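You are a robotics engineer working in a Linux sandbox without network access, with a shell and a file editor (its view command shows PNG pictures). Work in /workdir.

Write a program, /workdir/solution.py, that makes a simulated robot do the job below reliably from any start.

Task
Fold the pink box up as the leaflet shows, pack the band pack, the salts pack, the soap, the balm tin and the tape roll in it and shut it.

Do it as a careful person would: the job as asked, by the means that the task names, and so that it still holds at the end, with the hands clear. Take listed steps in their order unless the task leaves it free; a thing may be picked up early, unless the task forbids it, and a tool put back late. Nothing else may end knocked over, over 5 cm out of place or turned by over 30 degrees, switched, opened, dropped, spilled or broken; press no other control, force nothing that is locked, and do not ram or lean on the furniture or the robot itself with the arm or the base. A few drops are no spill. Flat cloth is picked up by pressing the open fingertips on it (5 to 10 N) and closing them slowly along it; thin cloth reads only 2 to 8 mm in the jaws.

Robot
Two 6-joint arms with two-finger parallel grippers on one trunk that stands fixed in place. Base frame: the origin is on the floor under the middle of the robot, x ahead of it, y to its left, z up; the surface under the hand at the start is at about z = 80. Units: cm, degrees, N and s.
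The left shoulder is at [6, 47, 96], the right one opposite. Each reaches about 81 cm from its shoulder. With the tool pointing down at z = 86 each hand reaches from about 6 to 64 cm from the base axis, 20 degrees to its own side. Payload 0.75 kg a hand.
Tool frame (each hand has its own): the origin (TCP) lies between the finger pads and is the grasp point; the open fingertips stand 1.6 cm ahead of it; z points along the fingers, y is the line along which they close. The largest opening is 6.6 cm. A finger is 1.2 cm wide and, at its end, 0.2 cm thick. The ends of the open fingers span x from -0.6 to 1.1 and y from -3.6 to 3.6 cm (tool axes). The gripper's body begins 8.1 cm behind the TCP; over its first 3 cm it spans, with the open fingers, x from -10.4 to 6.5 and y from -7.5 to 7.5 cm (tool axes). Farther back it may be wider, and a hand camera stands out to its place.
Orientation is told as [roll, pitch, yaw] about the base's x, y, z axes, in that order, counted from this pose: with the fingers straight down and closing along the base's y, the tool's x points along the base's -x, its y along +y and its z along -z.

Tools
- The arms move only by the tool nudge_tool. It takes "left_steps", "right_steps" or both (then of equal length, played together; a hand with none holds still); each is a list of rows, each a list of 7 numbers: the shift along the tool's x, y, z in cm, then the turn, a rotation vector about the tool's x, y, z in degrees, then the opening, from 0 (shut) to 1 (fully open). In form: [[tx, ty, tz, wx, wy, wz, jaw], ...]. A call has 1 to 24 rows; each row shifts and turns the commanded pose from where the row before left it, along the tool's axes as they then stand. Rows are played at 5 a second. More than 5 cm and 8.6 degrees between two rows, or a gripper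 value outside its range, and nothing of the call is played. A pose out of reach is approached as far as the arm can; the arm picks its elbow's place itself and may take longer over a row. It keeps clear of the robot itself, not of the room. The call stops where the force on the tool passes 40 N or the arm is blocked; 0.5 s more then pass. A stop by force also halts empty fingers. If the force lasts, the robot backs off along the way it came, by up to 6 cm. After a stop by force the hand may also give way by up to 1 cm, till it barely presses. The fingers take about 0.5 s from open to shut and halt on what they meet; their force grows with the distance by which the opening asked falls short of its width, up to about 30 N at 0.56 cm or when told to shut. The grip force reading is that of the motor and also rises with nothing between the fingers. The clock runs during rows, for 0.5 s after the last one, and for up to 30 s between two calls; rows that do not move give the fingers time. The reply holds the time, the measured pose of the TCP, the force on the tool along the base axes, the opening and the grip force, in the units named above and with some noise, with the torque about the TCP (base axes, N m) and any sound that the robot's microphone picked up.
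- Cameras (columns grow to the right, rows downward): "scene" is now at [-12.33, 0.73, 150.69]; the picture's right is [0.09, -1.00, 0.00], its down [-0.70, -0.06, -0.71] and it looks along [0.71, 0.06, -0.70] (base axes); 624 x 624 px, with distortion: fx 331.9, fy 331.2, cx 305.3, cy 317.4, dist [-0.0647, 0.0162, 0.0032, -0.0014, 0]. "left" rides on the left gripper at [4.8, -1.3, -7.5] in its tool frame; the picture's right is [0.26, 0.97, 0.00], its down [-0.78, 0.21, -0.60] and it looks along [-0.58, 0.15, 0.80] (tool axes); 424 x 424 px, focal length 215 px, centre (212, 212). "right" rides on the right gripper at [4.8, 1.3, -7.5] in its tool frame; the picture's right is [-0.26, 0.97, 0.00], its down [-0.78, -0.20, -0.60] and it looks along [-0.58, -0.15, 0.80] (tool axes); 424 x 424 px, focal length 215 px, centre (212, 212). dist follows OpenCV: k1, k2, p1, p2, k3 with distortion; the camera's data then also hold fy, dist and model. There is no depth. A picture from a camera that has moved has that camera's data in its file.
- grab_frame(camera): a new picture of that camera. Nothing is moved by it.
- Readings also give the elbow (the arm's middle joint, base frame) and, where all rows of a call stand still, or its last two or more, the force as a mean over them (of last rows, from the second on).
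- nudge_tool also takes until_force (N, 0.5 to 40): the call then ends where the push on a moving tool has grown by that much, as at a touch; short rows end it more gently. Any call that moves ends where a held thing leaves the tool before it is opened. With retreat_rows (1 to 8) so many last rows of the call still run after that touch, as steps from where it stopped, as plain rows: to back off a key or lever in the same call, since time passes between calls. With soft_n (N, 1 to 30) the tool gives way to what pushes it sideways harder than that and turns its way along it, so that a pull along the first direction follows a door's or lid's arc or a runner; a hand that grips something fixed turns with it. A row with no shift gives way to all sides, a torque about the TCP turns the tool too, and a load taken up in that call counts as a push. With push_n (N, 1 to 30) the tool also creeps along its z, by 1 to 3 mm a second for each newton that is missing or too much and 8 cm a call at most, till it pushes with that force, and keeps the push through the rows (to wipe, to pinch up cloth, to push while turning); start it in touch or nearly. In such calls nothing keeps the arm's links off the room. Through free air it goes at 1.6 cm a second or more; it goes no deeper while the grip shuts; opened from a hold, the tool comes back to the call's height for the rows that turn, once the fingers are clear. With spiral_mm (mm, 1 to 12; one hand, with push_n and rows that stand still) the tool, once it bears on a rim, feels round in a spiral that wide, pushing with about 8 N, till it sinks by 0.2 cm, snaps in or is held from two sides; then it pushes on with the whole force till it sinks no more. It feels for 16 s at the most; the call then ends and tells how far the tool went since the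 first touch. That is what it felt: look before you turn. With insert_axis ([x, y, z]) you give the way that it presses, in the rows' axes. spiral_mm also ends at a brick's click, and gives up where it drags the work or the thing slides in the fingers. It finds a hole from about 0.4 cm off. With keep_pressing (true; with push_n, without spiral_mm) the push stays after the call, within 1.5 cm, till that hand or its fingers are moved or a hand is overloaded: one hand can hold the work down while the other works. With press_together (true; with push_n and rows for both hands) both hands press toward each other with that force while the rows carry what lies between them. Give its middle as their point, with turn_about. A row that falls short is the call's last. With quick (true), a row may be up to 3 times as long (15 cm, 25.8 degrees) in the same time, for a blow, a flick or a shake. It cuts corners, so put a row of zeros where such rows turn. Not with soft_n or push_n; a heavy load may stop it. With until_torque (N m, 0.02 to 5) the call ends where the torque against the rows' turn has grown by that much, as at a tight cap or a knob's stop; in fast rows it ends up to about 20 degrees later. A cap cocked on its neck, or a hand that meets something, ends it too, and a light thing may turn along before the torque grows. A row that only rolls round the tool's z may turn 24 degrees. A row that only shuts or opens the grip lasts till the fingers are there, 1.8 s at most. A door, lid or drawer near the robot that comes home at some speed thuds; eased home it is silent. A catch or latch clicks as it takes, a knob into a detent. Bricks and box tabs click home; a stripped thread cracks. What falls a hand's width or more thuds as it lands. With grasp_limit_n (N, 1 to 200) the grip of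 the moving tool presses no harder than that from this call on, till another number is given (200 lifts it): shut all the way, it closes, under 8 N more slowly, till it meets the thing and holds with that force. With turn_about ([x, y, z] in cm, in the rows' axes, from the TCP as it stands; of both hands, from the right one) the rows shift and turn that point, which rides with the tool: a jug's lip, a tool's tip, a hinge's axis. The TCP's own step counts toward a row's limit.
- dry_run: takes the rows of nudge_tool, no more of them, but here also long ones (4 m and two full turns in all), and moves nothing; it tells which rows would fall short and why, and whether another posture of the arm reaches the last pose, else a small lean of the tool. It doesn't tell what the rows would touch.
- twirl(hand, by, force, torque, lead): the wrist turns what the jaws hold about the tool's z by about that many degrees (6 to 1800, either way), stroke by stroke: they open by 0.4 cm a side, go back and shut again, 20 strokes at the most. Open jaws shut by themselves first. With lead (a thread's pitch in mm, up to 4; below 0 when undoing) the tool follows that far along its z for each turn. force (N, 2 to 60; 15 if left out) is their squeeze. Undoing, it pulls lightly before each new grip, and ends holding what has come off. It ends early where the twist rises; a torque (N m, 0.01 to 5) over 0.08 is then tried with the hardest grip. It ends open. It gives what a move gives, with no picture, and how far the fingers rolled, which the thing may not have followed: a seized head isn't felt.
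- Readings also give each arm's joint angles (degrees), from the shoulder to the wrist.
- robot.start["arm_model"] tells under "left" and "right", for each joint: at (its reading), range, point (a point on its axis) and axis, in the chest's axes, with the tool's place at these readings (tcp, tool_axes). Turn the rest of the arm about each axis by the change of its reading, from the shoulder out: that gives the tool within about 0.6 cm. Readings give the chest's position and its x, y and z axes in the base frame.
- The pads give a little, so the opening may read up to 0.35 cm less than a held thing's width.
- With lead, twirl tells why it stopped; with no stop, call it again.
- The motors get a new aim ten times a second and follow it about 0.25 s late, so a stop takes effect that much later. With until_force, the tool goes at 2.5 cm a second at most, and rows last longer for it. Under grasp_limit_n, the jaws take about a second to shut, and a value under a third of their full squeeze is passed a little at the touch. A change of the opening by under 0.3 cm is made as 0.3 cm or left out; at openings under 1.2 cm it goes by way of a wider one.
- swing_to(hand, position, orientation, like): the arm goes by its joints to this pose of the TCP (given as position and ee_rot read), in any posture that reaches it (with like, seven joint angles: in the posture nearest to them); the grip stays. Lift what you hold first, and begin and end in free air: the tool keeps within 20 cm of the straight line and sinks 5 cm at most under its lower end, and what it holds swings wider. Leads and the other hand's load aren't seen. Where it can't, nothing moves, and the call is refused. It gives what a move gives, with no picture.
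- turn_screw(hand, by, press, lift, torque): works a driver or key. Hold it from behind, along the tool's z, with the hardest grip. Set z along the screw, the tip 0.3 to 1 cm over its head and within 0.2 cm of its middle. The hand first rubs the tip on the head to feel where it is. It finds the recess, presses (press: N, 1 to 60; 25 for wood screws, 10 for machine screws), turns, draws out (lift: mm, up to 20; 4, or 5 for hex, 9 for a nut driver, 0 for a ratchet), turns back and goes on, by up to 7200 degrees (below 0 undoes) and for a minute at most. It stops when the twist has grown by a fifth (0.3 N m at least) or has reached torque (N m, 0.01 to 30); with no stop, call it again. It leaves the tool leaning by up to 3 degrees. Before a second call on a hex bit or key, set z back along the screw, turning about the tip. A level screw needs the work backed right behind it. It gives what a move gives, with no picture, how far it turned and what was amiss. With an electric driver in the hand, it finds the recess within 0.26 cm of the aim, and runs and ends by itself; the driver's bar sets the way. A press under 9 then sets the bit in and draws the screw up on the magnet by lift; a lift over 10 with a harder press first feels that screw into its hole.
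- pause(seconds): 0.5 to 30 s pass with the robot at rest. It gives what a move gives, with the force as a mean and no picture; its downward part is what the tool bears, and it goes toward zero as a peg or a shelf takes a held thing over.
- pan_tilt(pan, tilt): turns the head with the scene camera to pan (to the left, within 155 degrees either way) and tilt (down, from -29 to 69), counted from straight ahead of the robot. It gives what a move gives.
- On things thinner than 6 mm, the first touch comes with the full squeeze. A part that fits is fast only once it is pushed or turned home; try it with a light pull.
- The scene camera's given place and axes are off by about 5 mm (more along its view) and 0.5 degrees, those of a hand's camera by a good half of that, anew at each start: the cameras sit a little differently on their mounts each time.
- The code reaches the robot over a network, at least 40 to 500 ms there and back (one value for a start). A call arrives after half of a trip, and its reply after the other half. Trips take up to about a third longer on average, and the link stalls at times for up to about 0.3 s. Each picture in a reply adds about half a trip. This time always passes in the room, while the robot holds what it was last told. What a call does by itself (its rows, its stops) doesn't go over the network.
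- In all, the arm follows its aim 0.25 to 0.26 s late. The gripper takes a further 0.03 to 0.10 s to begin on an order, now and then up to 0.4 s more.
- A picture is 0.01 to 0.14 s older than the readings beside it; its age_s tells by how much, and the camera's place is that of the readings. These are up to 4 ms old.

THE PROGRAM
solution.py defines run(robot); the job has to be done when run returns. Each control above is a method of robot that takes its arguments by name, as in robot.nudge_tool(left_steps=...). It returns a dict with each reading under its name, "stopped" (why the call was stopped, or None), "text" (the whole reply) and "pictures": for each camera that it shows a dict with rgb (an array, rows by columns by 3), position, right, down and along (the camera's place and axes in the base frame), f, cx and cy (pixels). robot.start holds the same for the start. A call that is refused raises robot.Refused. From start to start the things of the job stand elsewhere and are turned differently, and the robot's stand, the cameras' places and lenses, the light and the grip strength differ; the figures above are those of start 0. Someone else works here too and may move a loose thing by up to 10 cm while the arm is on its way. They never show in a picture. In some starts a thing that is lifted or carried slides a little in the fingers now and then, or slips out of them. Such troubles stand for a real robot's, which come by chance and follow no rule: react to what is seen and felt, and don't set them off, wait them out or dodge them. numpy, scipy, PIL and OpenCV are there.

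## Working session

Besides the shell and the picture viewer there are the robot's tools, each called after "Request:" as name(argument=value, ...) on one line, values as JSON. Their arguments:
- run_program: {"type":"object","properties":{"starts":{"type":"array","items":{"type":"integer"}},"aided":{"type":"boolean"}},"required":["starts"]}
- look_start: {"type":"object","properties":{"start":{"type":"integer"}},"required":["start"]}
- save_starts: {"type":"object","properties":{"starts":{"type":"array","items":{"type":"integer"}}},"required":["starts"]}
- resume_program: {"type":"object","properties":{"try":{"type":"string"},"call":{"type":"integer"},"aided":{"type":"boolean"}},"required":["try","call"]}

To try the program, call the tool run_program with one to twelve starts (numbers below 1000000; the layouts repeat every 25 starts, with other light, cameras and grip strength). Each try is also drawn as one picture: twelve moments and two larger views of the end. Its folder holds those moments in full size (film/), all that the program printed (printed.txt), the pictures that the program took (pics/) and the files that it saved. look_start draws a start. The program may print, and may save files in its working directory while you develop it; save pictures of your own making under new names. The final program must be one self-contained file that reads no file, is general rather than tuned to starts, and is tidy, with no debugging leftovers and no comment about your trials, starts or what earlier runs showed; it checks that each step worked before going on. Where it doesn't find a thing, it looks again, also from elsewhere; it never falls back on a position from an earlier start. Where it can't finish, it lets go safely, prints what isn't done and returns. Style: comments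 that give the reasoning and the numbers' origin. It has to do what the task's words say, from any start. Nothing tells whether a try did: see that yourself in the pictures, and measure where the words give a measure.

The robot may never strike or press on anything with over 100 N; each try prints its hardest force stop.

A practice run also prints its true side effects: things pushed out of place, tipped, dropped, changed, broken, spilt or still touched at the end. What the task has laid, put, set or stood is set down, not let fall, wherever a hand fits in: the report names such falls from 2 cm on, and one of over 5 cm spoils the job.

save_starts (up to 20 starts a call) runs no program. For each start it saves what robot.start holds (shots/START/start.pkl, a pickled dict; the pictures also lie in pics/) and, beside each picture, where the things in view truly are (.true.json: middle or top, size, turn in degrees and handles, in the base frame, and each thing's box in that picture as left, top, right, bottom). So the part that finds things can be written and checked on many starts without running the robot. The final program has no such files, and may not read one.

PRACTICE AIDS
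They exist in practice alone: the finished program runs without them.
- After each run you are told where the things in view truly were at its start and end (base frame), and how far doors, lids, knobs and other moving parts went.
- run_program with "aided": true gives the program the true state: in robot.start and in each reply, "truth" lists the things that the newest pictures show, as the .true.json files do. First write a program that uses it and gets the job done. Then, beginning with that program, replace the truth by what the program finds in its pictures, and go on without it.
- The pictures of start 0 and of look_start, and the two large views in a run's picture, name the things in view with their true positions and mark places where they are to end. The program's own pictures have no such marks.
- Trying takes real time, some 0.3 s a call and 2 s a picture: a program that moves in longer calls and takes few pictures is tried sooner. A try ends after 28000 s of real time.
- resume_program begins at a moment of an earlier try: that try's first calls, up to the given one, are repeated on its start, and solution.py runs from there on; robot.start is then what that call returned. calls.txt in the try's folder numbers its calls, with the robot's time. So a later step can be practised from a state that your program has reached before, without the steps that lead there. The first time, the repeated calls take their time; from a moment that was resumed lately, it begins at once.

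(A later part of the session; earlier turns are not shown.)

```bash
cd /workdir; grep -h "back up err" runs/109_*/printed.txt | cut -c1-150; grep "Trying\|STOP\|FAILED" runs/109_*/printed.txt | cut -c10-170
```

```text
   back up err [ 0.1  0.6 -0.2] w0.2/0.0 gf 20.6 F [-8 12 -1] [41.3, 21.0] wing-=91 top=92 backE-=90 back=56
   back up err [0.4 0.6 0. ] w0.2/0.0 gf 21.6 F [-5 12  0] [41.4, 21.5] wing-=95 top=95 backE-=88 side-=90 lid=-2 back=63
   back up err [ 0.2  0.8 -0.1] w0.2/0.0 gf 20.9 F [-6 11  4] [41.6, 21.3] top=95 back=65
   back up err [ 0.5  0.6 -0.1] w0.2/0.0 gf 21.4 F [-6 12  0] [41.3, 21.5] wing-=95 top=91 back=65
   back up err [ 0.2  0.6 -0. ] w0.2/0.0 gf 20.2 F [-3  9  0] [40.3, 26.1] wing-=95 top=93 lid=-3 back=60
   back up err [0.5 0.7 0.1] w0.2/0.0 gf 27.9 F [-6 13 -1] [40.4, 21.9] wing-=96 top=91 lid=-8 back=65 flap=74
   back up err [0.2 0.5 0. ] w0.3/0.0 gf 22.3 F [-7 12  0] [41.2, 21.6] wing-=97 top=92 lid=-2 back=64
   back up err [ 0.3  0.5 -0. ] w0.2/0.0 gf 21.1 F [-5 10  0] [41.4, 21.2] wing-=95 top=94 lid=-3 back=65
   back up err [ 0.2  0.7 -0.1] w0.3/0.0 gf 20.4 F [-6  9  4] [40.9, 25.9] wing-=97 top=95 backE-=90 back=62
   back up err [0.1 0.8 0.1] w0.3/0.0 gf 21.1 F [-5 11  0] [40.4, 22.2] wing-=97 top=94 lid=-4 back=64 flap=74
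start501/printed.txt:   STOP 56 stopped in row 1 (left hand): the held thing left the tool; the commanded pose is now the measured one
start501/printed.txt:   STOP 92 stopped in row 12 (left hand): the held thing left the tool; the commanded pose is now the measured one
start501/printed.txt:   STOP 93 stopped in row 1 (left hand): the held thing left the tool; the commanded pose is now the measured one
start501/printed.txt:Trying to fold up the far side: the box has crept away.
start501/printed.txt:   STOP 144 stopped in row 1 (left hand): the held thing left the tool; the commanded pose is now the measured one
start501/printed.txt:Trying to fold in the near ears: the box has crept away.
start501/printed.txt:   STOP 404 stopped in row 9 (right hand): the held thing left the tool; the commanded pose is now the measured one
start501/printed.txt:   STOP 452 stopped in row 1 (left hand): the held thing left the tool; the commanded pose is now the measured one
start501/printed.txt:   STOP 477 stopped in row 2 (left hand): the held thing left the tool; the commanded pose is now the measured one
start501/printed.txt:   STOP 600 stopped in row 6 (left hand): the held thing left the tool; the commanded pose is now the measured one
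start501/printed.txt:Trying to pack the goods: the salts pack slipped out.
start504/printed.txt:Trying to fold up the near side: the box has crept away.
start504/printed.txt:   STOP 96 stopped in row 1 (left hand): the held thing left the tool; the commanded pose is now the measured one
start504/printed.txt:   STOP 132 stopped in row 12 (left hand): the held thing left the tool; the commanded pose is now the measured one
start504/printed.txt:   STOP 133 stopped in row 1 (left hand): the held thing left the tool; the commanded pose is now the measured one
start504/printed.txt:   STOP 164 stopped in row 1 (left hand): the held thing left the tool; the commanded pose is now the measured one
start504/printed.txt:Trying to fold in the near ears: the box has crept away.
start504/printed.txt:   STOP 329 stopped in row 10 (left hand): the held thing left the tool; the commanded pose is now the measured one
start504/printed.txt:   STOP 330 stopped in row 1 (left hand): the held thing left the tool; the commanded pose is now the measured one
start504/printed.txt:   STOP 433 stopped in row 3 (right hand): the force on the tool passed its limit at 40 N (the readings are from after the
start504/printed.txt:   STOP 447 stopped in row 3 (right hand): the held thing left the tool; the commanded pose is now the measured one
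start504/printed.txt:   STOP 506 stopped in row 12 (left hand): the held thing left the tool; the commanded pose is now the measured one
start504/printed.txt:   STOP 507 stopped in row 1 (left hand): the held thing left the tool; the commanded pose is now the measured one
start504/printed.txt:   STOP 588 stopped in row 1 (left hand): the held thing left the tool; the commanded pose is now the measured one
start504/printed.txt:   STOP 762 stopped in row 18 (left hand): the held thing left the tool; the commanded pose is now the measured one
start512/printed.txt:   STOP 44 stopped in row 1 (left hand): the held thing left the tool; the commanded pose is now the measured one
start512/printed.txt:Trying to fold in the near ears: the box has crept away.
start512/printed.txt:   STOP 266 stopped in row 1 (left hand): the held thing left the tool; the commanded pose is now the measured one
start512/printed.txt:   STOP 369 stopped in row 5 (right hand): the held thing left the tool; the commanded pose is now the measured one
start512/printed.txt:   STOP 767 stopped in row 18 (left hand): the held thing left the tool; the commanded pose is now the measured one
start513/printed.txt:   STOP 118 stopped in row 1 (left hand): the held thing left the tool; the commanded pose is now the measured one
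start513/printed.txt:Trying to fold in the near ears: the box has crept away.
start513/printed.txt:   STOP 283 stopped in row 1 (left hand): the held thing left the tool; the commanded pose is now the measured one
start513/printed.txt:   STOP 384 stopped in row 6 (right hand): the held thing left the tool; the commanded pose is now the measured one
start513/printed.txt:   STOP 396 stopped in row 9 (right hand): the held thing left the tool; the commanded pose is now the measured one
start513/printed.txt:   STOP 455 stopped in row 12 (left hand): the held thing left the tool; the commanded pose is now the measured one
start513/printed.txt:   STOP 510 stopped in row 2 (left hand): the force on the tool passed its limit at 50 N (the readings are from after the 
start513/printed.txt:   STOP 547 stopped in row 16 (left hand): the force on the tool passed its limit at 44 N (the readings are from after the
start513/printed.txt:   STOP 691 stopped in row 1 (left hand): the held thing left the tool; the commanded pose is now the measured one
start513/printed.txt:Trying to pack the goods: the balm tin did not get to its place.
start513/printed.txt:Trying to pack the goods: the balm tin is nowhere to be seen.
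start513/printed.txt:Trying to pack the goods: the balm tin is nowhere to be seen.
start513/printed.txt:Trying to pack the goods: the balm tin is nowhere to be seen.
start513/printed.txt:Trying to pack the goods: the balm tin is nowhere to be seen.
start513/printed.txt:Trying to pack the goods: the balm tin is nowhere to be seen.
start513/printed.txt:Trying to pack the goods: the balm tin is nowhere to be seen.
start513/printed.txt:FAILED packed
start514/printed.txt:   STOP 108 stopped in row 3 (left hand): the force on the tool passed its limit at 40 N (the readings are from after the 
start514/printed.txt:Trying to fold in the near ears: the box has crept away.
start514/printed.txt:   STOP 265 stopped in row 3 (left hand): the held thing left the tool; the commanded pose is now the measured one
start514/printed.txt:   STOP 393 stopped in row 10 (right hand): the held thing left the tool; the commanded pose is now the measured one
start514/printed.txt:   STOP 440 stopped in row 1 (left hand): the held thing left the tool; the commanded pose is now the measured one
start514/printed.txt:   STOP 528 stopped in row 1 (left hand): the held thing left the tool; the commanded pose is now the measured one
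start514/printed.txt:   STOP 741 stopped in row 18 (left hand): the held thing left the tool; the commanded pose is now the measured one
start515/printed.txt:   STOP 31 stopped in row 1 (left hand): the held thing left the tool; the commanded pose is now the measured one
start515/printed.txt:   STOP 104 stopped in row 12 (left hand): the held thing left the tool; the commanded pose is now the measured one
start515/printed.txt:   STOP 105 stopped in row 1 (left hand): the held thing left the tool; the commanded pose is now the measured one
start515/printed.txt:Trying to fold in the near ears: the box has crept away.
start515/printed.txt:Trying to crease the front wall's top: the box has crept away.
start515/printed.txt:   STOP 291 stopped in row 2 (left hand): the force on the tool passed its limit at 45 N (the readings are from after the 
start515/printed.txt:   STOP 299 stopped in row 2 (left hand): the force on the tool passed its limit at 46 N (the readings are from after the 
start515/printed.txt:   STOP 704 stopped in row 17 (left hand): the held thing left the tool; the commanded pose is now the measured one
start516/printed.txt:   STOP 56 stopped in row 1 (left hand): the held thing left the tool; the commanded pose is now the measured one
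start516/printed.txt:Trying to fold up the far side: the box has crept away.
start516/printed.txt:   STOP 151 stopped in row 1 (left hand): the held thing left the tool; the commanded pose is now the measured one
start516/printed.txt:Trying to fold in the near ears: the box has crept away.
start516/printed.txt:   STOP 259 stopped in row 3 (left hand): the held thing left the tool; the commanded pose is now the measured one
start516/printed.txt:   STOP 386 stopped in row 7 (right hand): the held thing left the tool; the commanded pose is now the measured one
start516/printed.txt:   STOP 433 stopped in row 12 (left hand): the held thing left the tool; the commanded pose is now the measured one
start516/printed.txt:   STOP 434 stopped in row 1 (left hand): the held thing left the tool; the commanded pose is now the measured one
start517/printed.txt:   STOP 24 stopped in row 3 (left hand): the force on the tool passed its limit at 40 N (the readings are from after the 
start517/printed.txt:   STOP 51 stopped in row 1 (left hand): the held thing left the tool; the commanded pose is now the measured one
start517/printed.txt:   STOP 88 stopped in row 1 (left hand): the held thing left the tool; the commanded pose is now the measured one
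start517/printed.txt:   STOP 118 stopped in row 1 (left hand): the held thing left the tool; the commanded pose is now the measured one
start517/printed.txt:Trying to fold in the near ears: the box has crept away.
start517/printed.txt:   STOP 387 stopped in row 4 (right hand): the held thing left the tool; the commanded pose is now the measured one
start517/printed.txt:   STOP 399 stopped in row 11 (right hand): the held thing left the tool; the commanded pose is now the measured one
start517/printed.txt:   STOP 400 stopped in row 2 (right hand): the held thing left the tool; the commanded pose is now the measured one
start518/printed.txt:   STOP 48 stopped in row 1 (left hand): the held thing left the tool; the commanded pose is now the measured one
start518/printed.txt:   STOP 88 stopped in row 1 (left hand): the held thing left the tool; the commanded pose is now the measured one
start518/printed.txt:Trying to fold in the near ears: the box has crept away.
start518/printed.txt:   STOP 262 stopped in row 1 (left hand): the held thing left the tool; the commanded pose is now the measured one
start518/printed.txt:   STOP 375 stopped in row 9 (right hand): the held thing left the tool; the commanded pose is now the measured one
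start518/printed.txt:Trying to roll the front wall over: the front wall did not lock.
start518/printed.txt:   STOP 445 stopped in row 4 (right hand): the held thing left the tool; the commanded pose is now the measured one
start518/printed.txt:Trying to roll the front wall over: the front wall did not lock.
start518/printed.txt:   STOP 520 stopped in row 2 (right hand): the force on the tool passed its limit at 40 N (the readings are from after the
start518/printed.txt:   STOP 529 stopped in row 3 (right hand): the held thing left the tool; the commanded pose is now the measured one
start518/printed.txt:Trying to roll the front wall over: the front wall has sprung back.
start518/printed.txt:   STOP 613 stopped in row 3 (right hand): the force on the tool passed its limit at 40 N (the readings are from after the
start518/printed.txt:Trying to roll the front wall over: the front wall has sprung back.
start518/printed.txt:   STOP 701 stopped in row 4 (right hand): the held thing left the tool; the commanded pose is now the measured one
start518/printed.txt:   STOP 704 stopped in row 6 (right hand): the held thing left the tool; the commanded pose is now the measured one
start518/printed.txt:Trying to roll the front wall over: the front wall has sprung back.
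start518/printed.txt:   STOP 773 stopped in row 2 (right hand): the force on the tool passed its limit at 40 N (the readings are from after the
start518/printed.txt:   STOP 775 stopped in row 5 (left hand): the force on the tool passed its limit at 42 N (the readings are from after the 
start518/printed.txt:   STOP 776 stopped in row 2 (right hand): the held thing left the tool; the commanded pose is now the measured one
start518/printed.txt:   STOP 786 stopped in row 4 (right hand): the held thing left the tool; the commanded pose is now the measured one
start518/printed.txt:Trying to roll the front wall over: the front wall did not lock.
start518/printed.txt:   STOP 872 stopped in row 3 (right hand): the force on the tool passed its limit at 40 N (the readings are from after the
start518/printed.txt:   STOP 881 stopped in row 5 (right hand): the held thing left the tool; the commanded pose is now the measured one
start518/printed.txt:   STOP 900 stopped in row 5 (left hand): the held thing left the tool; the commanded pose is now the measured one
start518/printed.txt:Trying to roll the front wall over: the front wall has sprung back.
start518/printed.txt:FAILED roll
start519/printed.txt:   STOP 52 stopped in row 1 (left hand): the held thing left the tool; the commanded pose is now the measured one
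start519/printed.txt:   STOP 110 stopped in row 1 (left hand): the held thing left the tool; the commanded pose is now the measured one
start519/printed.txt:   STOP 140 stopped in row 1 (left hand): the held thing left the tool; the commanded pose is now the measured one
start519/printed.txt:Trying to fold in the near ears: the box has crept away.
start519/printed.txt:   STOP 388 stopped in row 10 (right hand): the held thing left the tool; the commanded pose is now the measured one
start519/printed.txt:   STOP 394 stopped in row 5 (left hand): the held thing left the tool; the commanded pose is now the measured one
start519/printed.txt:   STOP 436 stopped in row 12 (left hand): the held thing left the tool; the commanded pose is now the measured one
start519/printed.txt:   STOP 437 stopped in row 1 (left hand): the held thing left the tool; the commanded pose is now the measured one
start520/printed.txt:   STOP 19 stopped in row 2 (left hand): the held thing left the tool; the commanded pose is now the measured one
start520/printed.txt:   STOP 47 stopped in row 1 (left hand): the held thing left the tool; the commanded pose is now the measured one
start520/printed.txt:   STOP 108 stopped in row 1 (left hand): the held thing left the tool; the commanded pose is now the measured one
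start520/printed.txt:Trying to fold in the near ears: the box has crept away.
start520/printed.txt:   STOP 288 stopped in row 2 (left hand): the held thing left the tool; the commanded pose is now the measured one
start520/printed.txt:   STOP 365 stopped in row 8 (right hand): the held thing left the tool; the commanded pose is now the measured one
start521/printed.txt:   STOP 97 stopped in row 1 (left hand): the held thing left the tool; the commanded pose is now the measured one
start521/printed.txt:   STOP 502 stopped in row 2 (left hand): the held thing left the tool; the commanded pose is now the measured one
```

```bash
cd /workdir; cat src/55_pack.py
```

```text
    # ------------------------------------------------------------ packing

    def stand_back(self):
        """Take the left hand out of the head's view and the right hand's way."""
        self.left.travel(Pose(self.box.at(-2, 10, 16), self.box.R @ DOWN, OPEN), CLEAR)

    def look_round(self, good):
        """Look for a thing with the head, and then with each hand from above the box and the bench."""
        self.stand_back()
        if good.find(self.view()):
            return True
        for arm, y in ((self.left, self.box.p[1]), (self.left, 6), (self.right, -14), (self.right, -28)):
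            for x in (32, 44):
                arm.travel(Pose([x, y, TABLE + 16], DOWN, OPEN), TABLE + 16)
                seen = good.find(self.view(arm))
                if seen or x == 44 and arm is self.right:
                    self.right.travel(PARKED, TABLE + 16)
                if seen:
                    return True
            self.stand_back()
        return False

    def search(self, good):
        if self.look_round(good):
            return
        if good.handled:
            # What has fallen may lean on a wall, where it looks odd, or lie hidden behind one.
            self.place(*self.box.at(0, 6)[:2], 0)
        good.tolerance = 0.6
        if not self.look_round(good):
            raise Trouble("the %s is nowhere to be seen" % good.name)

    def take_stock(self):
        """Look into the box: it may have been shoved, and one thing may have knocked another away."""
        # From here the whole floor shows between the fingers.
        self.left.travel(Pose(self.box.at(-8, -0.5, 16), self.box.R @ DOWN, OPEN), CLEAR)
        self.look(self.left)
        view, self.stirred = self.view(self.left), False
        for good in self.goods:
            if good.handled and good.p is not None and not good.find(view, within=8):
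                good.p = None
            self.trace("check %s %s %s %.2f" % (self.is_in(good), good.p is not None and (good.p - self.box.p) @ self.box.R, "EDGE" * (good.stance is not FLAT), good.misfit))

    def from_walls(self, points):
        """How far points lie inside the walls. The double front wall ends at its slots, 7.35 cm out."""
        return (vec(HALF_X - CARD / 2, 7.35) - np.abs((points - self.box.p) @ self.box.R)[..., :2]).min(-1)

    def blocked(self, good, points):
        """Which points lie on another thing, or within 0.6 cm of a wall: the fingers thicken toward its top."""
        inside = self.from_walls(points)
        others = [other.covers(points) for other in self.goods if other is not good and other.p is not None]
        return np.any([(-1.55 < inside) & (inside < 0.6), *others], axis=0)

    def room(self, good, p, side):
        """How many cm, up to 2, are free for the fingers on both sides of a thing that lies at p."""
        steps = np.arange(0, 2, 0.1)
        tips = np.array([[(x, y * (good.size[1] / 2 + step), 0) for x in (-0.9, 0, 0.9) for y in (-1, 1)]
                         for step in steps])
        hit = self.blocked(good, p + tips @ turn(Z, side).T).any(1)
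        return steps[hit.argmax()] if hit.any() else 2.0

    def free_place(self, good, near, side, room, within):
        """The nearest place, on the same side of the walls, where a thing lies clear and the fingers have room."""
        grid = np.arange(-within, within + 0.1, 0.5)
        for shift in sorted(((x, y, 0) for x in grid for y in grid), key=np.linalg.norm):
            p = near + self.box.R @ shift
            if (self.from_walls(p) * self.from_walls(near) > 0
                    and not self.blocked(good, p + good.footprint(side, 0.7)).any()
                    and self.room(good, p, side) >= room):
                return p
        return near

    def way_to_hold(self, arm, good, place, steepest, skew):
        """Side and least lean with which the arm gets at a thing, and also at a place for it.

        The hand may be turned toward the shoulder by skew; the jaws then turn the thing square.
        """
        home = bearing(arm.chain.shoulder - good.p)
        if good.round:
            off = max(range(-75, 91, 15), key=lambda a: self.room(good, good.p, home + a) - abs(a) / 1000)
        else:
            off = wrap(good.yaw - home, 180)
        side = home + off - np.clip(off, -skew, skew)
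        for lean in range(0, steepest + 1, 5):
            for s in (side, side + 180)[:2 if lean == 0 else 1]:
                poses = good.held(good.p, s, lean), good.held(*place, lean)
                if all(arm.ease([pose.but(3 * Z), pose], elbow=33) > 0 for pose in poses):
                    return s, lean
        return None

    def confirm(self, arm, good):
        """Look at a thing from close by. Returns by how much it is turned, or None if it is not as last seen."""
        before = dict(vars(good))
        found = good.find(self.view(arm), within=14)
        self.trace("found %s %s %s %.0f m%.2f %s" % (found, good.name, good.p, good.yaw, good.misfit, "EDGE" * (good.stance is not FLAT)), arm)
        good.askew = found and good.misfit > 0.18
        if before["askew"] and (good.askew or not found):
            # What leans on something fits no stance, and looks different from each side: the first guess is tried.
            vars(good).update(before, askew=False)
        elif not found:
            good.p = None
            return None
        turned = 0.0 if good.round else wrap(good.yaw - before["yaw"], 180)
        same = np.linalg.norm((good.p - before["p"])[:2]) < 3 and abs(turned) < 15 and good.stance is before["stance"]
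        return turned if same else None

    def shove(self, arm, good, side, lean, to):
        """Slide a thing by the fingertips on its top. They stand apart on a disc, as the tape roll is hollow."""
        top = good.held(good.p, side, lean, 3.4 if good.round else 0.0)
        top.tip[2] = TABLE + CARD * (self.from_walls(good.p) > 0) + good.size[2] + 0.5 * sin(lean)
        arm.move(top.but(4.5 * Z), speed=8)
        arm.settle(0.2, 2)
        if arm.move(top.but(0.8 * Z), *ramp(top.but(0.8 * Z), top.but(press=8), 3), speed=4):
            top = top.but(np.clip(arm.pose().tip[2] - top.tip[2], -0.4, 0.4) * Z, press=4)
            # The box tends to slide along by a third of the way.
            arm.move(top, top.but(1.3 * (to - good.p)), speed=3)
        self.trace("shoved %s" % (to - good.p), arm)
        arm.move(arm.goal.but(0.8 * Z, press=0), arm.goal.but(7 * Z, press=0), speed=8)
        arm.grip(OPEN)
        good.p = to

    def pick(self, arm, good, side, lean):
        """Take hold of a thing, unless it is not as it was last seen or first has to be slid clear."""
        pose = good.held(good.p, side, lean, OPEN)
        arm.travel(pose.but(-6.5 * pose.R[:, 2]), CLEAR)
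        turned = self.confirm(arm, good)
        if turned is None or good.set_down and self.is_in(good):
            return False
        side, good.handled, self.stirred = side + turned, True, True
        room = self.room(good, good.p, side)
        clear = good.p if room > 1.15 else self.free_place(good, good.p, side, 1.7, 4)
        self.trace("side %.0f lean %d room %.1f" % (side, lean, room), arm)
        if clear is not good.p:
            self.shove(arm, good, side, lean, clear)
        elif self.grasp(arm, good, good.held(good.p, side, lean, min(OPEN, good.size[1] + np.clip(room, 1.0, 1.8)))):
            return True
        if arm is self.left and self.from_walls(good.p) > -7:
            self.take_stock()
        return False

    def grasp(self, arm, good, pose):
        arm.move(pose.but(-3.2 * pose.R[:, 2]), speed=8)
        arm.settle(0.15, 2)
        # A hand that stays high has a fingertip on top of something.
        if arm.move(pose, speed=5) and arm.pose().tip[2] < pose.tip[2] + 0.9:
            # Far out, the arm may sink a centimetre past its aim.
            arm.settle(0.35, 3, free=False)
            self.trace("around", arm)
            arm.move(pose.but(gap=0), rest=6, grasp_limit_n=GENTLE)
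            self.trace("gripped", arm)
            if self.holds(arm, good):
                return True
        arm.grip(pose.gap)
        arm.move(arm.goal.but(-7 * pose.R[:, 2]), speed=8)
        return False

    @staticmethod
    def holds(arm, good):
        return abs(arm.width - good.size[1] + 0.1) < 0.55 and arm.reply[arm.name + "_finger_force"] > 2.5

    def lay_flat(self, arm, good):
        """Tip what the hand holds on edge past its point of balance (31 degrees at most), and let it sink."""
        held, across = arm.goal, turn(Z, good.yaw) @ Y

        def tipped(way):
            return held.turned(good.p + way * good.size[1] / 2 * across, np.cross(Z, way * across), 42).but(0.2 * Z)

        def merit(way):
            # The thing and the leaning fingers take up some 7 cm on that side.
            steps = np.arange(1, 7.1, 0.5)
            free = np.append(self.blocked(good, good.p + np.outer(steps, way * across)), True).argmax()
            return min(0, arm.ease([held, tipped(way)])) + free / 2

        # Tipped the first way, the tin comes to lie with its label up.
        end = tipped(max((-1, 1), key=merit))
        arm.move(held.toward(end, 0.5).but(0.5 * Z), end, speed=5)
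        arm.move(arm.goal.but(gap=good.size[1] + 2.4), speed=3, rest=2)
        arm.move(arm.goal.but(-7 * arm.goal.R[:, 2]), speed=6)
        self.trace("laid flat", arm)
        good.p = None

    def carry(self, arm, good, pose):
        """Bring what the hand holds to a pose, going on after a stop for as long as it is held."""
        good.p, good.set_down = None, False
        for _ in range(3):
            try:
                return arm.travel(pose, TABLE + CARRY + 1, 18, carrying=True)
            except Trouble:
                if not self.holds(arm, good):
                    raise Trouble("the %s slipped out" % good.name) from None

    def put(self, arm, good, p, side, lean):
        """Set down what the hand holds. It is pushed a millimetre home, so that it cannot drop."""
        pose = good.held(p, side, lean)
        if not (arm.move(pose.but(CARRY * Z), pose.but(1.2 * Z), speed=8, carrying=True) and self.holds(arm, good)):
            raise Trouble("the %s did not get to its place" % good.name)
        arm.settle(0.2, 1, free=False)
        arm.move(pose.but(-0.1 * Z), speed=4, rest=2)
        self.trace("down", arm)
        arm.move(arm.goal.but(gap=good.size[1] + 0.8), rest=2)
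        arm.move(arm.goal.but(-3.5 * pose.R[:, 2]), arm.goal.but(-8.5 * pose.R[:, 2]))
        arm.grip(OPEN)
        good.p, good.yaw, good.set_down, good.tolerance = p, side, True, 0.4

    def is_in(self, good):
        """Whether a thing lies flat in the box, clear of where the wings and the flap will come."""
        if good.p is None or good.stance is not FLAT:
            return False
        x, y, _ = ((good.p + good.footprint(good.yaw) - self.box.p) @ self.box.R).T
        return np.abs(x).max() < 9.9 and -6.3 < y.min() and y.max() < 7.6

    def stow(self, good, lean):
        """Carry what the left hand holds to its slot, or beside it if something has slid there."""
        arm = self.left
        # A flatter hand would meet the near wall, so the thing may come down on an edge first.
        upright = min(lean, 25 if good.slot[0] < -5 else 30)

        def slot():
            p, side = self.box.at(*good.slot, CARD + good.size[0] / 2 * sin(lean - upright)), self.box.yaw + 180
            return self.free_place(good, p, side, 0.9, 12), side

        self.carry(arm, good, good.held(*slot(), upright).but((CARRY + 2) * Z))
        self.look(arm)
        self.put(arm, good, *slot(), upright)
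        if not good.find(self.view(arm), within=4):
            good.p = None
        self.trace("packed %s %s" % (self.is_in(good), good.p is not None and (good.p - self.box.p) @ self.box.R))

    def pack(self, good):
        """What the left hand cannot reach, the right one brings to the bench before the box."""
        left, right = self.left, self.right
        for attempt in range(10):
            if good.p is None:
                self.search(good)
            # What has slipped into the box is still taken up and set down, if the fingers get at it.
            if self.is_in(good) and (good.set_down or attempt > 7):
                good.set_down = True
                return
            slot, spot = (self.box.at(*good.slot, CARD), self.box.yaw + 180), (self.handover, -110.0)
            # From a lean of 30 degrees on, the right gripper would brush the timer behind the tray.
            choices = [(left, slot, 30, 0), (right, spot, 20, 0), (right, spot, 25, 14),
                       (left, slot, 40, 22), (right, spot, 45, 22)]
            if self.handover[1] > self.box.at(0, FRONT_Y)[1] - 6:
                del choices[1:3]    # there is little room between the tray and the box
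            for arm, *choice in choices:
                way = self.way_to_hold(arm, good, *choice)
                if way:
                    break
            else:
                good.p = None
                raise Trouble("the %s is out of reach" % good.name)
            if arm is right:
                self.stand_back()
            if self.pick(arm, good, *way):
                if good.stance is not FLAT:
                    self.lay_flat(arm, good)
                elif arm is left:
                    self.stow(good, way[1])
                else:
                    self.carry(right, good, good.held(*spot, way[1]).but(CARRY * Z))
                    self.put(right, good, *spot, way[1])
            if arm is right:
                right.travel(PARKED, TABLE + 14)
        raise Trouble("the %s could not be packed" % good.name)

    def pack_all(self, x, y):
        if self.handover is None:
            self.stand_back()
            view = self.view()
            for good in self.goods:
                if not good.find(view):
                    self.search(good)
                self.trace("seen %s %s %.0f" % (good.name, good.p, good.yaw))
            # The tray ends within 7 cm of the goods' middles.
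            xs, ys, _ = np.array([good.p for good in self.goods]).T
            self.handover = vec(max(36, xs.min() + 2), min(max(2, ys.max() + 11), self.box.at(0, FRONT_Y)[1] - 5), TABLE)
        else:
            self.take_stock()
        for _ in range(4):
            # What has fallen goes first, as it may lie on the others.
            for good in sorted(self.goods, key=lambda good: good.set_down or not good.handled):
                self.pack(good)
            self.bring(x, y)
            if not self.stirred and all(self.is_in(good) for good in self.goods):
                return
            self.take_stock()
        raise Trouble("the goods do not all lie in the box")
```

```bash
cd /workdir; grep -n "balm" runs/109_start513/printed.txt | head -5; awk '/found True balm/{f=1} f' runs/109_start513/printed.txt | head -14 | cut -c1-170; sed -n '684,694p' runs/109_start513/calls.txt | cut -c1-160; cat src/35_goods.py
```

```text
192:   seen balm tin [45.82 -9.07 80.18] -26 err [-0.2  0.1 -0.4] w6.6/6.6 gf 0.0 F [-10   4  -4] [40.1, 22.9] top=93 inner=86
215:   found True balm tin [45.44 -9.53 80.28] 1 m0.02  err [-0.5  0.6 -0.8] w6.5/6.6 gf 0.0 F [ 1 -3  3] [40.1, 22.9] top=93 inner=86
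223:Trying to pack the goods: the balm tin did not get to its place.
233:Trying to pack the goods: the balm tin is nowhere to be seen.
244:Trying to pack the goods: the balm tin is nowhere to be seen.
   found True balm tin [45.44 -9.53 80.28] 1 m0.02  err [-0.5  0.6 -0.8] w6.5/6.6 gf 0.0 F [ 1 -3  3] [40.1, 22.9] top=93 inner=86
   side 125 lean 30 room 2.0 err [-0.5  0.6 -0.8] w6.5/6.6 gf 0.0 F [ 1 -3  3] [40.1, 22.9] top=93 inner=86
   around err [ 0.1  0.2 -0.5] w6.3/6.2 gf 0.0 F [-10  16   3] [40.1, 22.9] top=93
   gripped err [ 0.1  0.3 -0.5] w4.3/0.0 gf 4.6 F [  8 -12   0] [40.1, 22.9] top=93
   STOP 691 stopped in row 1 (left hand): the held thing left the tool; the commanded pose is now the measured one
   sync l
   sync l
look 698 l s190/234 h86/103 box [40.7 23.1] 0.3 ([0.6 0.2])  | ERR top=-8 inner=9 backE-=8
Trying to pack the goods: the balm tin did not get to its place.
   sync r
look 710 l s230/262 h179/205 box [40.7 23.1] 0.4 ([0.6 0.2])  | ERR top=-9 backE-=8 inner=9
   check True [-3.53  3.71 -0.29]  0.19 err [0. 0. 0.] w6.6/6.6 gf 0.1 F [ 0 -1 -8] [40.1, 22.9] top=93 backE-=86 inner=86
   check True [-6.03 -2.38  0.21]  0.06 err [0. 0. 0.] w6.6/6.6 gf 0.1 F [ 0 -1 -8] [40.1, 22.9] top=93 backE-=86 inner=86
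   check True [ 4.7   3.24 -0.07]  0.12 err [0. 0. 0.] w6.6/6.6 gf 0.1 F [ 0 -1 -8] [40.1, 22.9] top=93 backE-=86 inner=86
684 1208.4 s nudge_tool
685 1209.8 s nudge_tool
686 1210.6 s nudge_tool
687 1211.4 s nudge_tool
688 1212.2 s nudge_tool
689 1214.2 s nudge_tool
690 1215.5 s nudge_tool
691 1216.3 s nudge_tool
692 1218.0 s nudge_tool
693 1219.0 s nudge_tool
694 1222.0 s nudge_tool


# ---------------------------------------------------------------- the goods

COMPASS = np.array([(math.cos(a), math.sin(a)) for a in np.arange(24) * math.pi / 12])
FLAT, ON_SIDE, ON_END = [0, 1, 2], [0, 2, 1], [1, 2, 0]


class Good:
    """A thing to pack: its size (cm), its colour, and its place in the box's frame.

    p is the middle of its underside, and yaw the direction of its length. A thing that
    has fallen may stand on edge: stance tells which of its sizes is then its length, its
    width and its height.
    """

    def __init__(self, name, size, hues, slot, lid_only=False):
        self.name, self.flat_size, self.hues, self.slot = name, vec(*size), hues, slot
        self.disc, self.lid_only = size[0] == size[1], lid_only
        self.p, self.yaw, self.stance = None, 0.0, FLAT
        self.misfit, self.tolerance = 0.0, 0.4      # cm between its outline and the one that was seen
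        self.handled = self.set_down = self.askew = False

    @property
    def size(self):
        return self.flat_size[self.stance]

    @property
    def round(self):
        return self.disc and self.stance is FLAT

    def held(self, p, side, lean, gap=0.0):
        """The hand on it as it lies at p. The hand leans toward side, where its camera is.

        The fingertips stay above the tray's rim, which stands 0.6 cm over its floor.
        """
        height = max(0.75, self.size[2] - 1.45) + 0.5 * sin(lean)
        return Pose(p + height * Z, turn(Z, side - 180) @ turn(Y, -lean) @ DOWN, gap)

    def footprint(self, yaw, margin=0.0):
        """Points on and within its outline, counted from its middle."""
        ring = COMPASS if self.round else COMPASS / np.abs(COMPASS).max(1)[:, None]
        ring = ring * (self.size[:2] / 2 + margin) @ turn(Z, yaw).T[:2]
        return np.vstack([ring, ring / 2])

    def covers(self, points):
        scaled = ((points - self.p) @ turn(Z, self.yaw) / (self.size / 2))[..., :2]
        return np.linalg.norm(scaled, 2 if self.round else np.inf, axis=-1) < 1

    def corners(self, stance):
        """Points whose hull is the coloured part of the thing."""
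        size = self.flat_size
        if self.disc:
            # The tin's colour is on a label, 0.2 cm inside its rim.
            outline = COMPASS * (size[0] / 2 - 0.2 * self.lid_only)
        else:
            outline = size[:2] / 2 * np.array([(1, 1), (1, -1), (-1, -1), (-1, 1)])
        points = np.array([(*xy, s * size[2] / 2) for xy in outline for s in (1, -1)[:2 - self.lid_only]])
        return points[:, stance] + size[stance[2]] / 2 * Z

    def patches(self, view):
        """Outlines of the patches of its hue, at several depths of colour, as the light varies."""
        hue, saturation, value = cv2.split(cv2.cvtColor(
            cv2.GaussianBlur(view.rgb.astype(np.float32), (0, 0), 0.7), cv2.COLOR_RGB2HSV))
        depth = saturation * np.sqrt(value / np.percentile(value, 90))
        if self.hues:
            depth *= (hue > self.hues[0]) & (hue < self.hues[1])
        else:       # bare metal is greyer than the card, the bench and the tray, and lighter than the fingers
            depth = 2.2 * (np.median(saturation) - saturation) * (value > 0.22 * np.percentile(value, 90))
        for level in (0.12, 0.18, 0.26, 0.35, 0.43, 0.5, 0.57):
            raw = (depth > level).astype(np.uint8)
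            # The coloured fringes of edges are rubbed out, and the white print is closed over.
            mask = cv2.morphologyEx(raw, cv2.MORPH_CLOSE, disc(3 if view.arm else 1))
            mask = cv2.morphologyEx(mask, cv2.MORPH_OPEN, disc(2 if view.arm else 1))
            for outline in cv2.findContours(mask, cv2.RETR_EXTERNAL, cv2.CHAIN_APPROX_SIMPLE)[0]:
                hull = cv2.convexHull(outline)
                if cv2.contourArea(hull) > (200 if view.arm else 40):
                    inside = cv2.fillConvexPoly(np.zeros_like(raw), hull, 1) > 0
                    # A patch at a level far below its own colour has merged with something.
                    if raw[inside].mean() > 0.55 and np.percentile(depth[inside], 80) > max(0.22, 1.15 * level):
                        yield hull[:, 0].astype(float)

    def match(self, view, outline, stance, z):
        """Place and turn the thing so that it reaches as far as the patch in every direction.

        Returns the misfit in cm, the place and the yaw. Its height is free by a few mm.
        """
        size, extent = self.flat_size[stance], (outline @ COMPASS.T).max(0) + 0.4
        ray = view.rays((outline.min(0) + outline.max(0)) / 2)[0]
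        if ray[2] > -0.2:
            return math.inf, None, 0.0
        middle = view.p + ray * (z + size[2] / 2 - view.p[2]) / ray[2]
        scale, corners = view.depth(middle) / view.f[0], self.corners(stance)
        span = (extent[:12] + extent[12:]).max() * scale / np.linalg.norm(self.flat_size[:2])
        if not (0.4 < span < 1.8 and 15 < middle[0] < 68 and -45 < middle[1] < 60):
            return math.inf, None, 0.0

        def miss(s):
            points = corners @ turn(Z, s[3]).T + s[:3]
            return ((view.project(points) @ COMPASS.T).max(0) - extent) * scale

        def prior(s):
            return vec(0, 0, (s[2] - z) / 2, 0)

        best = (math.inf, None, 0.0)
        period = 360 if self.lid_only else 180
        for yaw in (0.0,) if self.disc and stance is FLAT else range(0, period, 45):
            s = vec(*middle[:2], z, yaw)
            for _ in range(7):
                r = miss(s)
                J = np.array([(miss(s + e) - r) / e.sum() for e in np.diag([0.02, 0.02, 0.02, 0.5])]).T
                w = 1 / (1 + (r / 0.3) ** 2)        # a hidden corner must not pull
                s -= np.linalg.solve((J.T * w) @ J + np.diag([1e-3, 1e-3, 0.5, 1e-4]), (J.T * w) @ r + prior(s))
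            misfit = np.abs(miss(s)).mean() + 0.1 * abs(s[2] - z)
            if misfit < best[0]:
                best = misfit, s[:3], wrap(s[3], period)
        return best

    def find(self, view, within=None):
        """Look for it in a picture, on the bench and, if told so, near where it last was."""
        found, outlines = [], list(self.patches(view))
        for stance in (FLAT, ON_SIDE, ON_END)[:3 - self.disc]:
            # Only a thing that has been handled can be on edge, and it has to look clearly so.
            doubt = 0.0 if stance is FLAT else 0.08
            if doubt and (not self.handled or any(f[0] < doubt + 0.03 for f in found)):
                break
            for outline in outlines:
                # Bench, box floor and tray lie within 0.4 cm of each other.
                misfit, p, yaw = self.match(view, outline, stance, TABLE + 0.3)
                if misfit + 2 * doubt < self.tolerance:
                    away = 0.0 if self.p is None else np.linalg.norm((p - self.p)[:2])
                    if within is None or away < within:
                        found.append((misfit + doubt + 0.005 * away, p, yaw, stance))
        if self.lid_only and self.handled and view.arm and not any(f[0] < 0.15 for f in found):
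            # Upside down, the tin shows a grey disc, 0.3 cm wider than its label; its side mirrors the bench.
            upturned = Good(self.name, self.flat_size + (0.3, 0.3, 0), None, self.slot, lid_only=True)
            upturned.p = self.p
            if upturned.find(view, within) and upturned.misfit < (0.14 if within else 0.095):
                found = [(upturned.misfit, upturned.p, 0.0, FLAT)]
        if found:
            self.misfit, self.p, self.yaw, self.stance = min(found, key=lambda f: f[0])
        return bool(found)


def make_goods():
    """Hues are in degrees. The slots leave room for the fingers on both sides of each thing."""
    return [Good("band pack", (7.0, 4.0, 2.2), (140, 205), (-4.2, 2.9)),
            Good("salts pack", (5.6, 4.0, 2.4), (248, 310), (-5.6, -2.7)),
            Good("soap", (6.2, 3.6, 1.9), (14, 44), (4.2, 2.9)),
            Good("balm tin", (4.4, 4.4, 1.9), (42, 70), (0.8, -2.7), lid_only=True),
            Good("tape roll", (4.6, 4.6, 2.5), (205, 247), (6.5, -2.7))]
```

```bash
cd /workdir; sed -n '/def straighten/,/def place/p' src/50_job.py; awk '/saved ears-/{f=1} f' runs/109_start518/printed.txt | head -90 | cut -c1-200
```

```text
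    def straighten(self, name):
        """Push a side wall upright, with the floor pinned: its crease's friction keeps it there."""
        if self.box.angle[name] > 86:
            return
        arm = self.left
        side = self.grasp_for(name, [3])[0]
        arm.travel(self.across(name, side).pose(-2.8, 8, 0, OPEN), CLEAR)
        self.look(arm, self.at_stake(name))
        section = self.across(name, side)
        arm.move(section.pose(-2.8, 1.1, 4, OPEN))
        arm.move(*ramp(arm.goal, section.pinning(2.8, 4, OPEN, 9), 2), section.pinning(2.8, 4, 2.6, 9), speed=3,
                 rest=5, grasp_limit_n=6)
        self.trace("straight")
        arm.move(section.pinning(2.8, 4, 5.0, 4), section.pose(-2.8, 1.1, 4, OPEN), section.pose(-2.8, 8, 0, OPEN))
        self.look(arm, self.at_stake(name))
== saved ears- call 201 t 377.4
look 205 l s284/323 h76/89 box [42.7 20.8] 2.1 ([-0.3 -0.1]) side-=72 | ERR 
look 212 l s260/311 h102/117 box [39.5 21.8] -0.6 ([-0.5 -0.1]) side-=91 | ERR 
look 215 l s279/322 h94/119 box [39.6 21.8] -0.2 ([-0.4 -0.1]) top=3 | ERR 
   pinch tilt -2.7 spare 0.22 dz 0.00 err [ 0.1  0.1 -0. ] w6.3/6.6 gf 9.9 F [ 0 -2 33] [40.0, 21.7] top=0
   stroke 0>49 press 24/15 err [-0.2  0.8 -0.5] w4.4/5.8 gf 0.0 F [ 2 -1 15] [40.0, 22.0] 
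look 226 l s275/326 h90/111 box [39.7 21.9] -1.0 ([-0.3 -0.1]) top=5 | ERR 
   pinch tilt -3.3 spare -0.46 dz 0.04 err [ 0.  -0.2 -0. ] w5.6/6.6 gf 9.5 F [  7 -11  28] [40.0, 21.9] 
   stroke 0>49 press 24/14 err [-0.2  0.3 -0.1] w5.4/5.1 gf 4.7 F [ 5 -9 16] [39.9, 22.3] inner=14 top=32
look 236 l s277/323 h80/105 box [39.8 22.3] -1.3 ([-0.3 -0. ]) top=8 | ERR 
   pinch tilt -3.3 spare -0.14 dz -0.04 err [-0.1 -0.1 -0. ] w5.9/6.6 gf 10.1 F [ 6 -8 33] [40.1, 22.1] top=10
   stroke 0>49 press 24/14 err [-0.3  0.2 -0.1] w5.5/5.4 gf 5.4 F [ 2 -7 18] [40.2, 22.3] inner=14 top=43
look 246 l s279/328 h77/102 box [40.1 23.1] -1.0 ([-0.3  0. ]) top=13 | ERR 
   pinch tilt 1.0 spare 0.10 dz -0.07 err [-0.2  0.3 -0. ] w6.2/6.6 gf 9.5 F [-2 -1 30] [40.4, 23.1] 
   stroke 13>69 press 16/14 err [-0.4 -0.1 -0.1] w5.2/5.3 gf 5.0 F [ 3 -9 18] [40.4, 23.5] inner=12 top=54
look 256 l s275/331 h79/105 box [40.3 24.1] -1.1 ([-0.3 -0. ]) top=22 | ERR 
   pinch tilt 1.0 spare 0.32 dz -0.11 err [-0.   0.6 -0. ] w6.4/6.6 gf 9.9 F [-4  3 29] [40.6, 24.1] top=24
   stroke 22>85 press 16/14 err [-0.3  0.4 -0.5] w4.2/5.1 gf 0.1 F [ 0 -2 21] [40.5, 24.3] inner=7 top=94
   STOP 262 stopped in row 1 (left hand): the held thing left the tool; the commanded pose is now the measured one
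   sync l
look 268 l s275/323 h79/106 box [40.4 24.7] -1.2 ([-0.3 -0. ]) top=35 | ERR 
   pinch tilt 1.0 spare -1.31 dz -0.03 err [ 0.2  0.9 -0.1] w4.8/6.6 gf 4.5 F [ 3  0 35] [40.7, 24.7] top=50
   stroke 52>143 press 16/14 err [-0.4  0.3 -0.2] w0.9/0.9 gf 2.5 F [ 2 -3 18] [40.4, 24.9] inner=5 top=142 frontE+=87 frontE-=87
look 277 l s231/295 h66/89 box [40.5 24.6] -2.0 ([-0.3  0.1]) top=81 | ERR 
== saved inner call 277 t 518.8
BADLOOK 280 l s171/274 h93/111 box [40.4 24.5] -1.8 ([-0.4  0. ]) side-=90 | ERR 
look 283 l s194/259 h92/103 box [40.4 24.5] -1.9 ([-0.4  0. ]) side-=91 | ERR 
BADLOOK 291 l s197/292 h86/102 box [39.6 23.1] 0.4 ([-0.4 -0. ]) side-=89 | ERR 
look 294 l s229/279 h82/97 box [39.6 23.1] 0.5 ([-0.4 -0. ]) side-=90 | ERR 
look 297 l s258/299 h101/121 box [39.7 23.1] 0.8 ([-0.3  0. ]) front=-1 side+=75 side-=88 | ERR 
   pinch tilt -2.7 spare 0.02 dz 0.11 err [ 0.   0.2 -0. ] w6.1/6.6 gf 10.0 F [ 5 -5 27] [40.0, 23.1] top=89
   stroke 0>49 press 23/14 err [-0.4  0.1 -0.2] w5.3/5.6 gf 3.0 F [ 6 -8  9] [39.8, 23.7] front=43 top=90 frontE-=80 side-=84
look 307 l s262/309 h78/97 box [39.6 24.6] 0.4 ([-0.3 -0. ]) front=16 side+=76 side-=82 | ERR 
   pinch tilt 1.0 spare 0.05 dz 0.06 err [-0.2  0.4 -0. ] w6.1/6.6 gf 10.4 F [ 2 -1 31] [39.9, 24.6] 
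   stroke 16>72 press 16/14 err [-0.4 -0.2 -0.2] w4.8/5.2 gf 4.5 F [ 3 -8 17] [39.9, 24.9] front=68 top=78 frontE+=87 frontE-=85
look 315 l s244/302 h60/72 box [39.5 25.7] -0.0 ([-0.3  0. ]) front=33 side+=73 side-=81 | ERR 
   pinch tilt 1.0 spare -0.89 dz 0.01 err [-0.1  0.9 -0.1] w5.2/6.6 gf 8.7 F [ 0  4 34] [39.8, 25.7] front=44 side+=76
   stroke 33>88 press 16/14 err [-0.4 -0.1 -0.2] w4.3/4.6 gf 0.0 F [ 2 -7 20] [39.8, 26.0] front=86 top=69 frontE+=96 frontE-=92 side+=83 side-=84
look 324 l s216/275 h50/65 box [39.8 26.4] 0.6 ([-0.2  0.1]) front=37 side+=84 side-=82 | ERR top=12 front=-9
look 327 l s218/301 h110/129 box [39.9 26.4] 1.2 ([-0.3  0. ]) side+=83 | ERR front=-8 top=6
   straight err [-0.4 -0.1  0.1] w3.2/2.6 gf 4.5 F [ 6 -1 15] [39.9, 26.5] side+=91 frontE+=88 front=45 top=74 frontE-=81
look 332 l s210/295 h115/144 box [39.3 26.5] 0.9 ([-0.3  0.1]) side+=90 | ERR frontE+=-11 front=-6 top=7
== saved front call 332 t 610.4
look 336 l s175/244 h66/99 box [39.3 26.4] 0.7 ([-0.3  0. ]) side-=84 | ERR front=-6 top=7 frontE+=-11
look 344 l s202/253 h61/87 box [39.7 23. ] 1.5 ([-0.3  0.1]) side-=90 | ERR frontE-=-9 top=6
look 347 l s205/231 h92/112 box [39.7 23. ] 1.6 ([-0.3  0.1]) front=43 side+=90 side-=89 | ERR frontE-=-9 top=6
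   sync r
look 357 r s194/216 h83/86 box [39.8 22.9] 1.4 ([-0.2  0. ])  | ERR top=6 frontE-=-9
look 360 r s193/224 h25/27 box [39.8 22.9] 1.3 ([-0.3  0. ])  | ERR frontE-=-9
   wall up 89 err [ 0.4 -0.3 -0.8] w3.7/3.7 gf 1.0 F [ -9 -19   2] [40.1, 22.9] frontE-=90 front=88
   half over err [ 0.4 -0.1  0.3] w2.9/2.8 gf 3.0 F [ 1 -2 14] [40.1, 23.0] frontE-=90 top=98 front=90 inner=11
   straddled err [-0.2 -0.1 -0. ] w5.9/5.9 gf 0.0 F [ 3 -1  4] [40.1, 23.0] frontE-=90 top=98 front=90 inner=12
   STOP 375 stopped in row 9 (right hand): the held thing left the tool; the commanded pose is now the measured one
   240 err [-0.   0.1  0. ] w3.0/3.1 gf 0.0 F [-4  3  6] [39.9, 23.0] frontE-=90 inner=56 front=90 top=98
   squeezed 14 err [0.3 0.4 0.8] w3.8/2.0 gf 32.3 F [-9  7  8] [40.2, 21.7] inner=61 front=90 frontE-=90 top=84 back=2
   squeezed 14 err [0.3 0.4 0.8] w3.7/2.0 gf 33.0 F [-9  7  8] [40.2, 21.7] inner=61 front=90 frontE-=90 top=84 back=2
   squeezed 14 err [0.3 0.3 0.8] w3.7/2.0 gf 32.2 F [-10   8   8] [40.2, 21.7] inner=62 front=91 frontE-=91 top=84 back=2
   squeezed 14 err [0.3 0.3 0.8] w3.7/2.0 gf 31.5 F [-9  8  7] [40.2, 21.7] inner=62 front=91 frontE-=91 top=84 back=2
   squeezed -4 err [0.2 0.1 0.3] w3.4/0.9 gf 30.3 F [-12  10   1] [39.8, 22.0] inner=79 front=86 frontE-=89 top=63
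   squeezed 20 err [0.7 0.2 1. ] w1.9/2.4 gf 9.3 F [-10   7  10] [40.3, 23.5] side+=74 front=84 top=25 inner=29 frontE-=89
   squeezed 20 err [0.7 0.2 1. ] w1.9/2.4 gf 9.3 F [-10   7  10] [40.3, 23.5] side+=74 front=84 top=25 inner=29 frontE-=89
   squeezed 20 err [0.7 0.2 1. ] w1.9/2.4 gf 9.3 F [-10   7  10] [40.3, 23.5] side+=74 front=84 top=25 inner=29 frontE-=89
   squeezed 20 err [0.7 0.2 1. ] w1.9/2.4 gf 9.3 F [-10   7  10] [40.3, 23.5] side+=74 front=84 top=25 inner=29 frontE-=89
   upright err [0.5 0.  0.9] w0.6/1.0 gf 20.6 F [-8  7  5] [40.1, 23.3] side+=74 front=86 top=-5 inner=27 frontE-=89
   sync r
   sync l
BADLOOK 406 l s227/320 h116/228 box [39.3 24.9] 2.5 ([-0.4  0. ]) front=52 | ERR inner=53 top=52 side+=16
look 409 l s227/326 h127/234 box [39.4 24.9] 2.5 ([-0.3  0. ]) front=51 | ERR inner=53 top=52 side+=16
Trying to roll the front wall over: the front wall did not lock.
look 418 l s164/239 h61/83 box [39.4 24.9] 2.4 ([-0.3 -0. ]) side-=88 | ERR inner=-26 top=53 frontE+=12
look 426 l s181/244 h58/76 box [39.6 23.3] 0.9 ([-0.3  0. ]) side-=88 | ERR inner=-26 top=53 frontE+=12 side+=16
look 429 l s183/231 h104/123 box [39.7 23.4] 1.0 ([-0.2  0.1]) front=51 side+=74 side-=89 | ERR inner=-26 top=53
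BADLOOK 435 r s168/225 h42/82 box [39.7 23.4] 1.0 ([-0.2  0.1])  | ERR inner=-26 top=53
look 438 r s165/224 h58/71 box [39.8 23.4] 1.1 ([-0.1  0.1])  | ERR inner=-26 top=53
   wall up 89 err [ 0.2 -0.3 -0.3] w3.8/3.7 gf 2.1 F [-12 -25   5] [39.9, 23.4] frontE-=90 top=34 inner=45 front=90 side+=79
   half over err [ 0.5 -0.1  1.1] w2.9/2.8 gf 3.5 F [ -1 -13  18] [39.9, 23.5] frontE-=109 top=43 front=91 inner=55 side+=82
   STOP 445 stopped in row 4 (right hand): the held thing left the tool; the commanded pose is now the measured one
   straddled err [-0.1  0.1 -0.2] w5.9/5.9 gf 0.1 F [ 2 -1  5] [39.8, 23.7] top=74 side+=88 front=87 inner=63
   240 err [-0.2 -0.1  0. ] w3.2/3.1 gf 0.5 F [ 2 -2 14] [39.8, 23.5] side+=89 inner=69 front=88 top=88
   squeezed 14 err [0.  0.4 0.2] w1.5/2.0 gf 7.3 F [-7  6  6] [39.9, 23.5] side+=89 front=90 inner=107 top=73 frontE-=90
   squeezed 14 err [0.  0.4 0.2] w1.5/2.0 gf 7.3 F [-7  6  6] [39.9, 23.5] side+=89 front=90 inner=107 top=73 frontE-=90
   squeezed 14 err [0.  0.4 0.2] w1.5/2.0 gf 7.3 F [-7  6  6] [39.9, 23.5] side+=89 front=90 inner=107 top=73 frontE-=90
   squeezed 14 err [0.  0.4 0.2] w1.5/2.0 gf 7.3 F [-7  6  6] [39.9, 23.5] side+=89 front=90 inner=107 top=73 frontE-=90
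   upright err [0.1 0.1 0. ] w0.8/1.0 gf 32.6 F [-9  8  3] [39.9, 23.5] side+=89 front=90 inner=108 top=73
   sync r
   sync l
look 474 l s252/301 h182/211 box [39.6 23.5] 1.0 ([-0.3  0.1]) front=90 | ERR top=15 inner=-14
   top pressed err [0.1 0.1 0.4] w6.6/6.6 gf 0.0 F [ 6 -5 29] [40.0, 23.4] top=70 inner=108
   tab err [ 0.1 -0.1 -0. ] w0.8/1.0 gf 32.8 F [-2  4 14] [40.1, 23.6] inner=109 top=71
look 486 l s260/300 h176/206 box [39.8 24.1] 0.2 ([-0.3  0.1]) front=89 | ERR top=15 inner=-14
```

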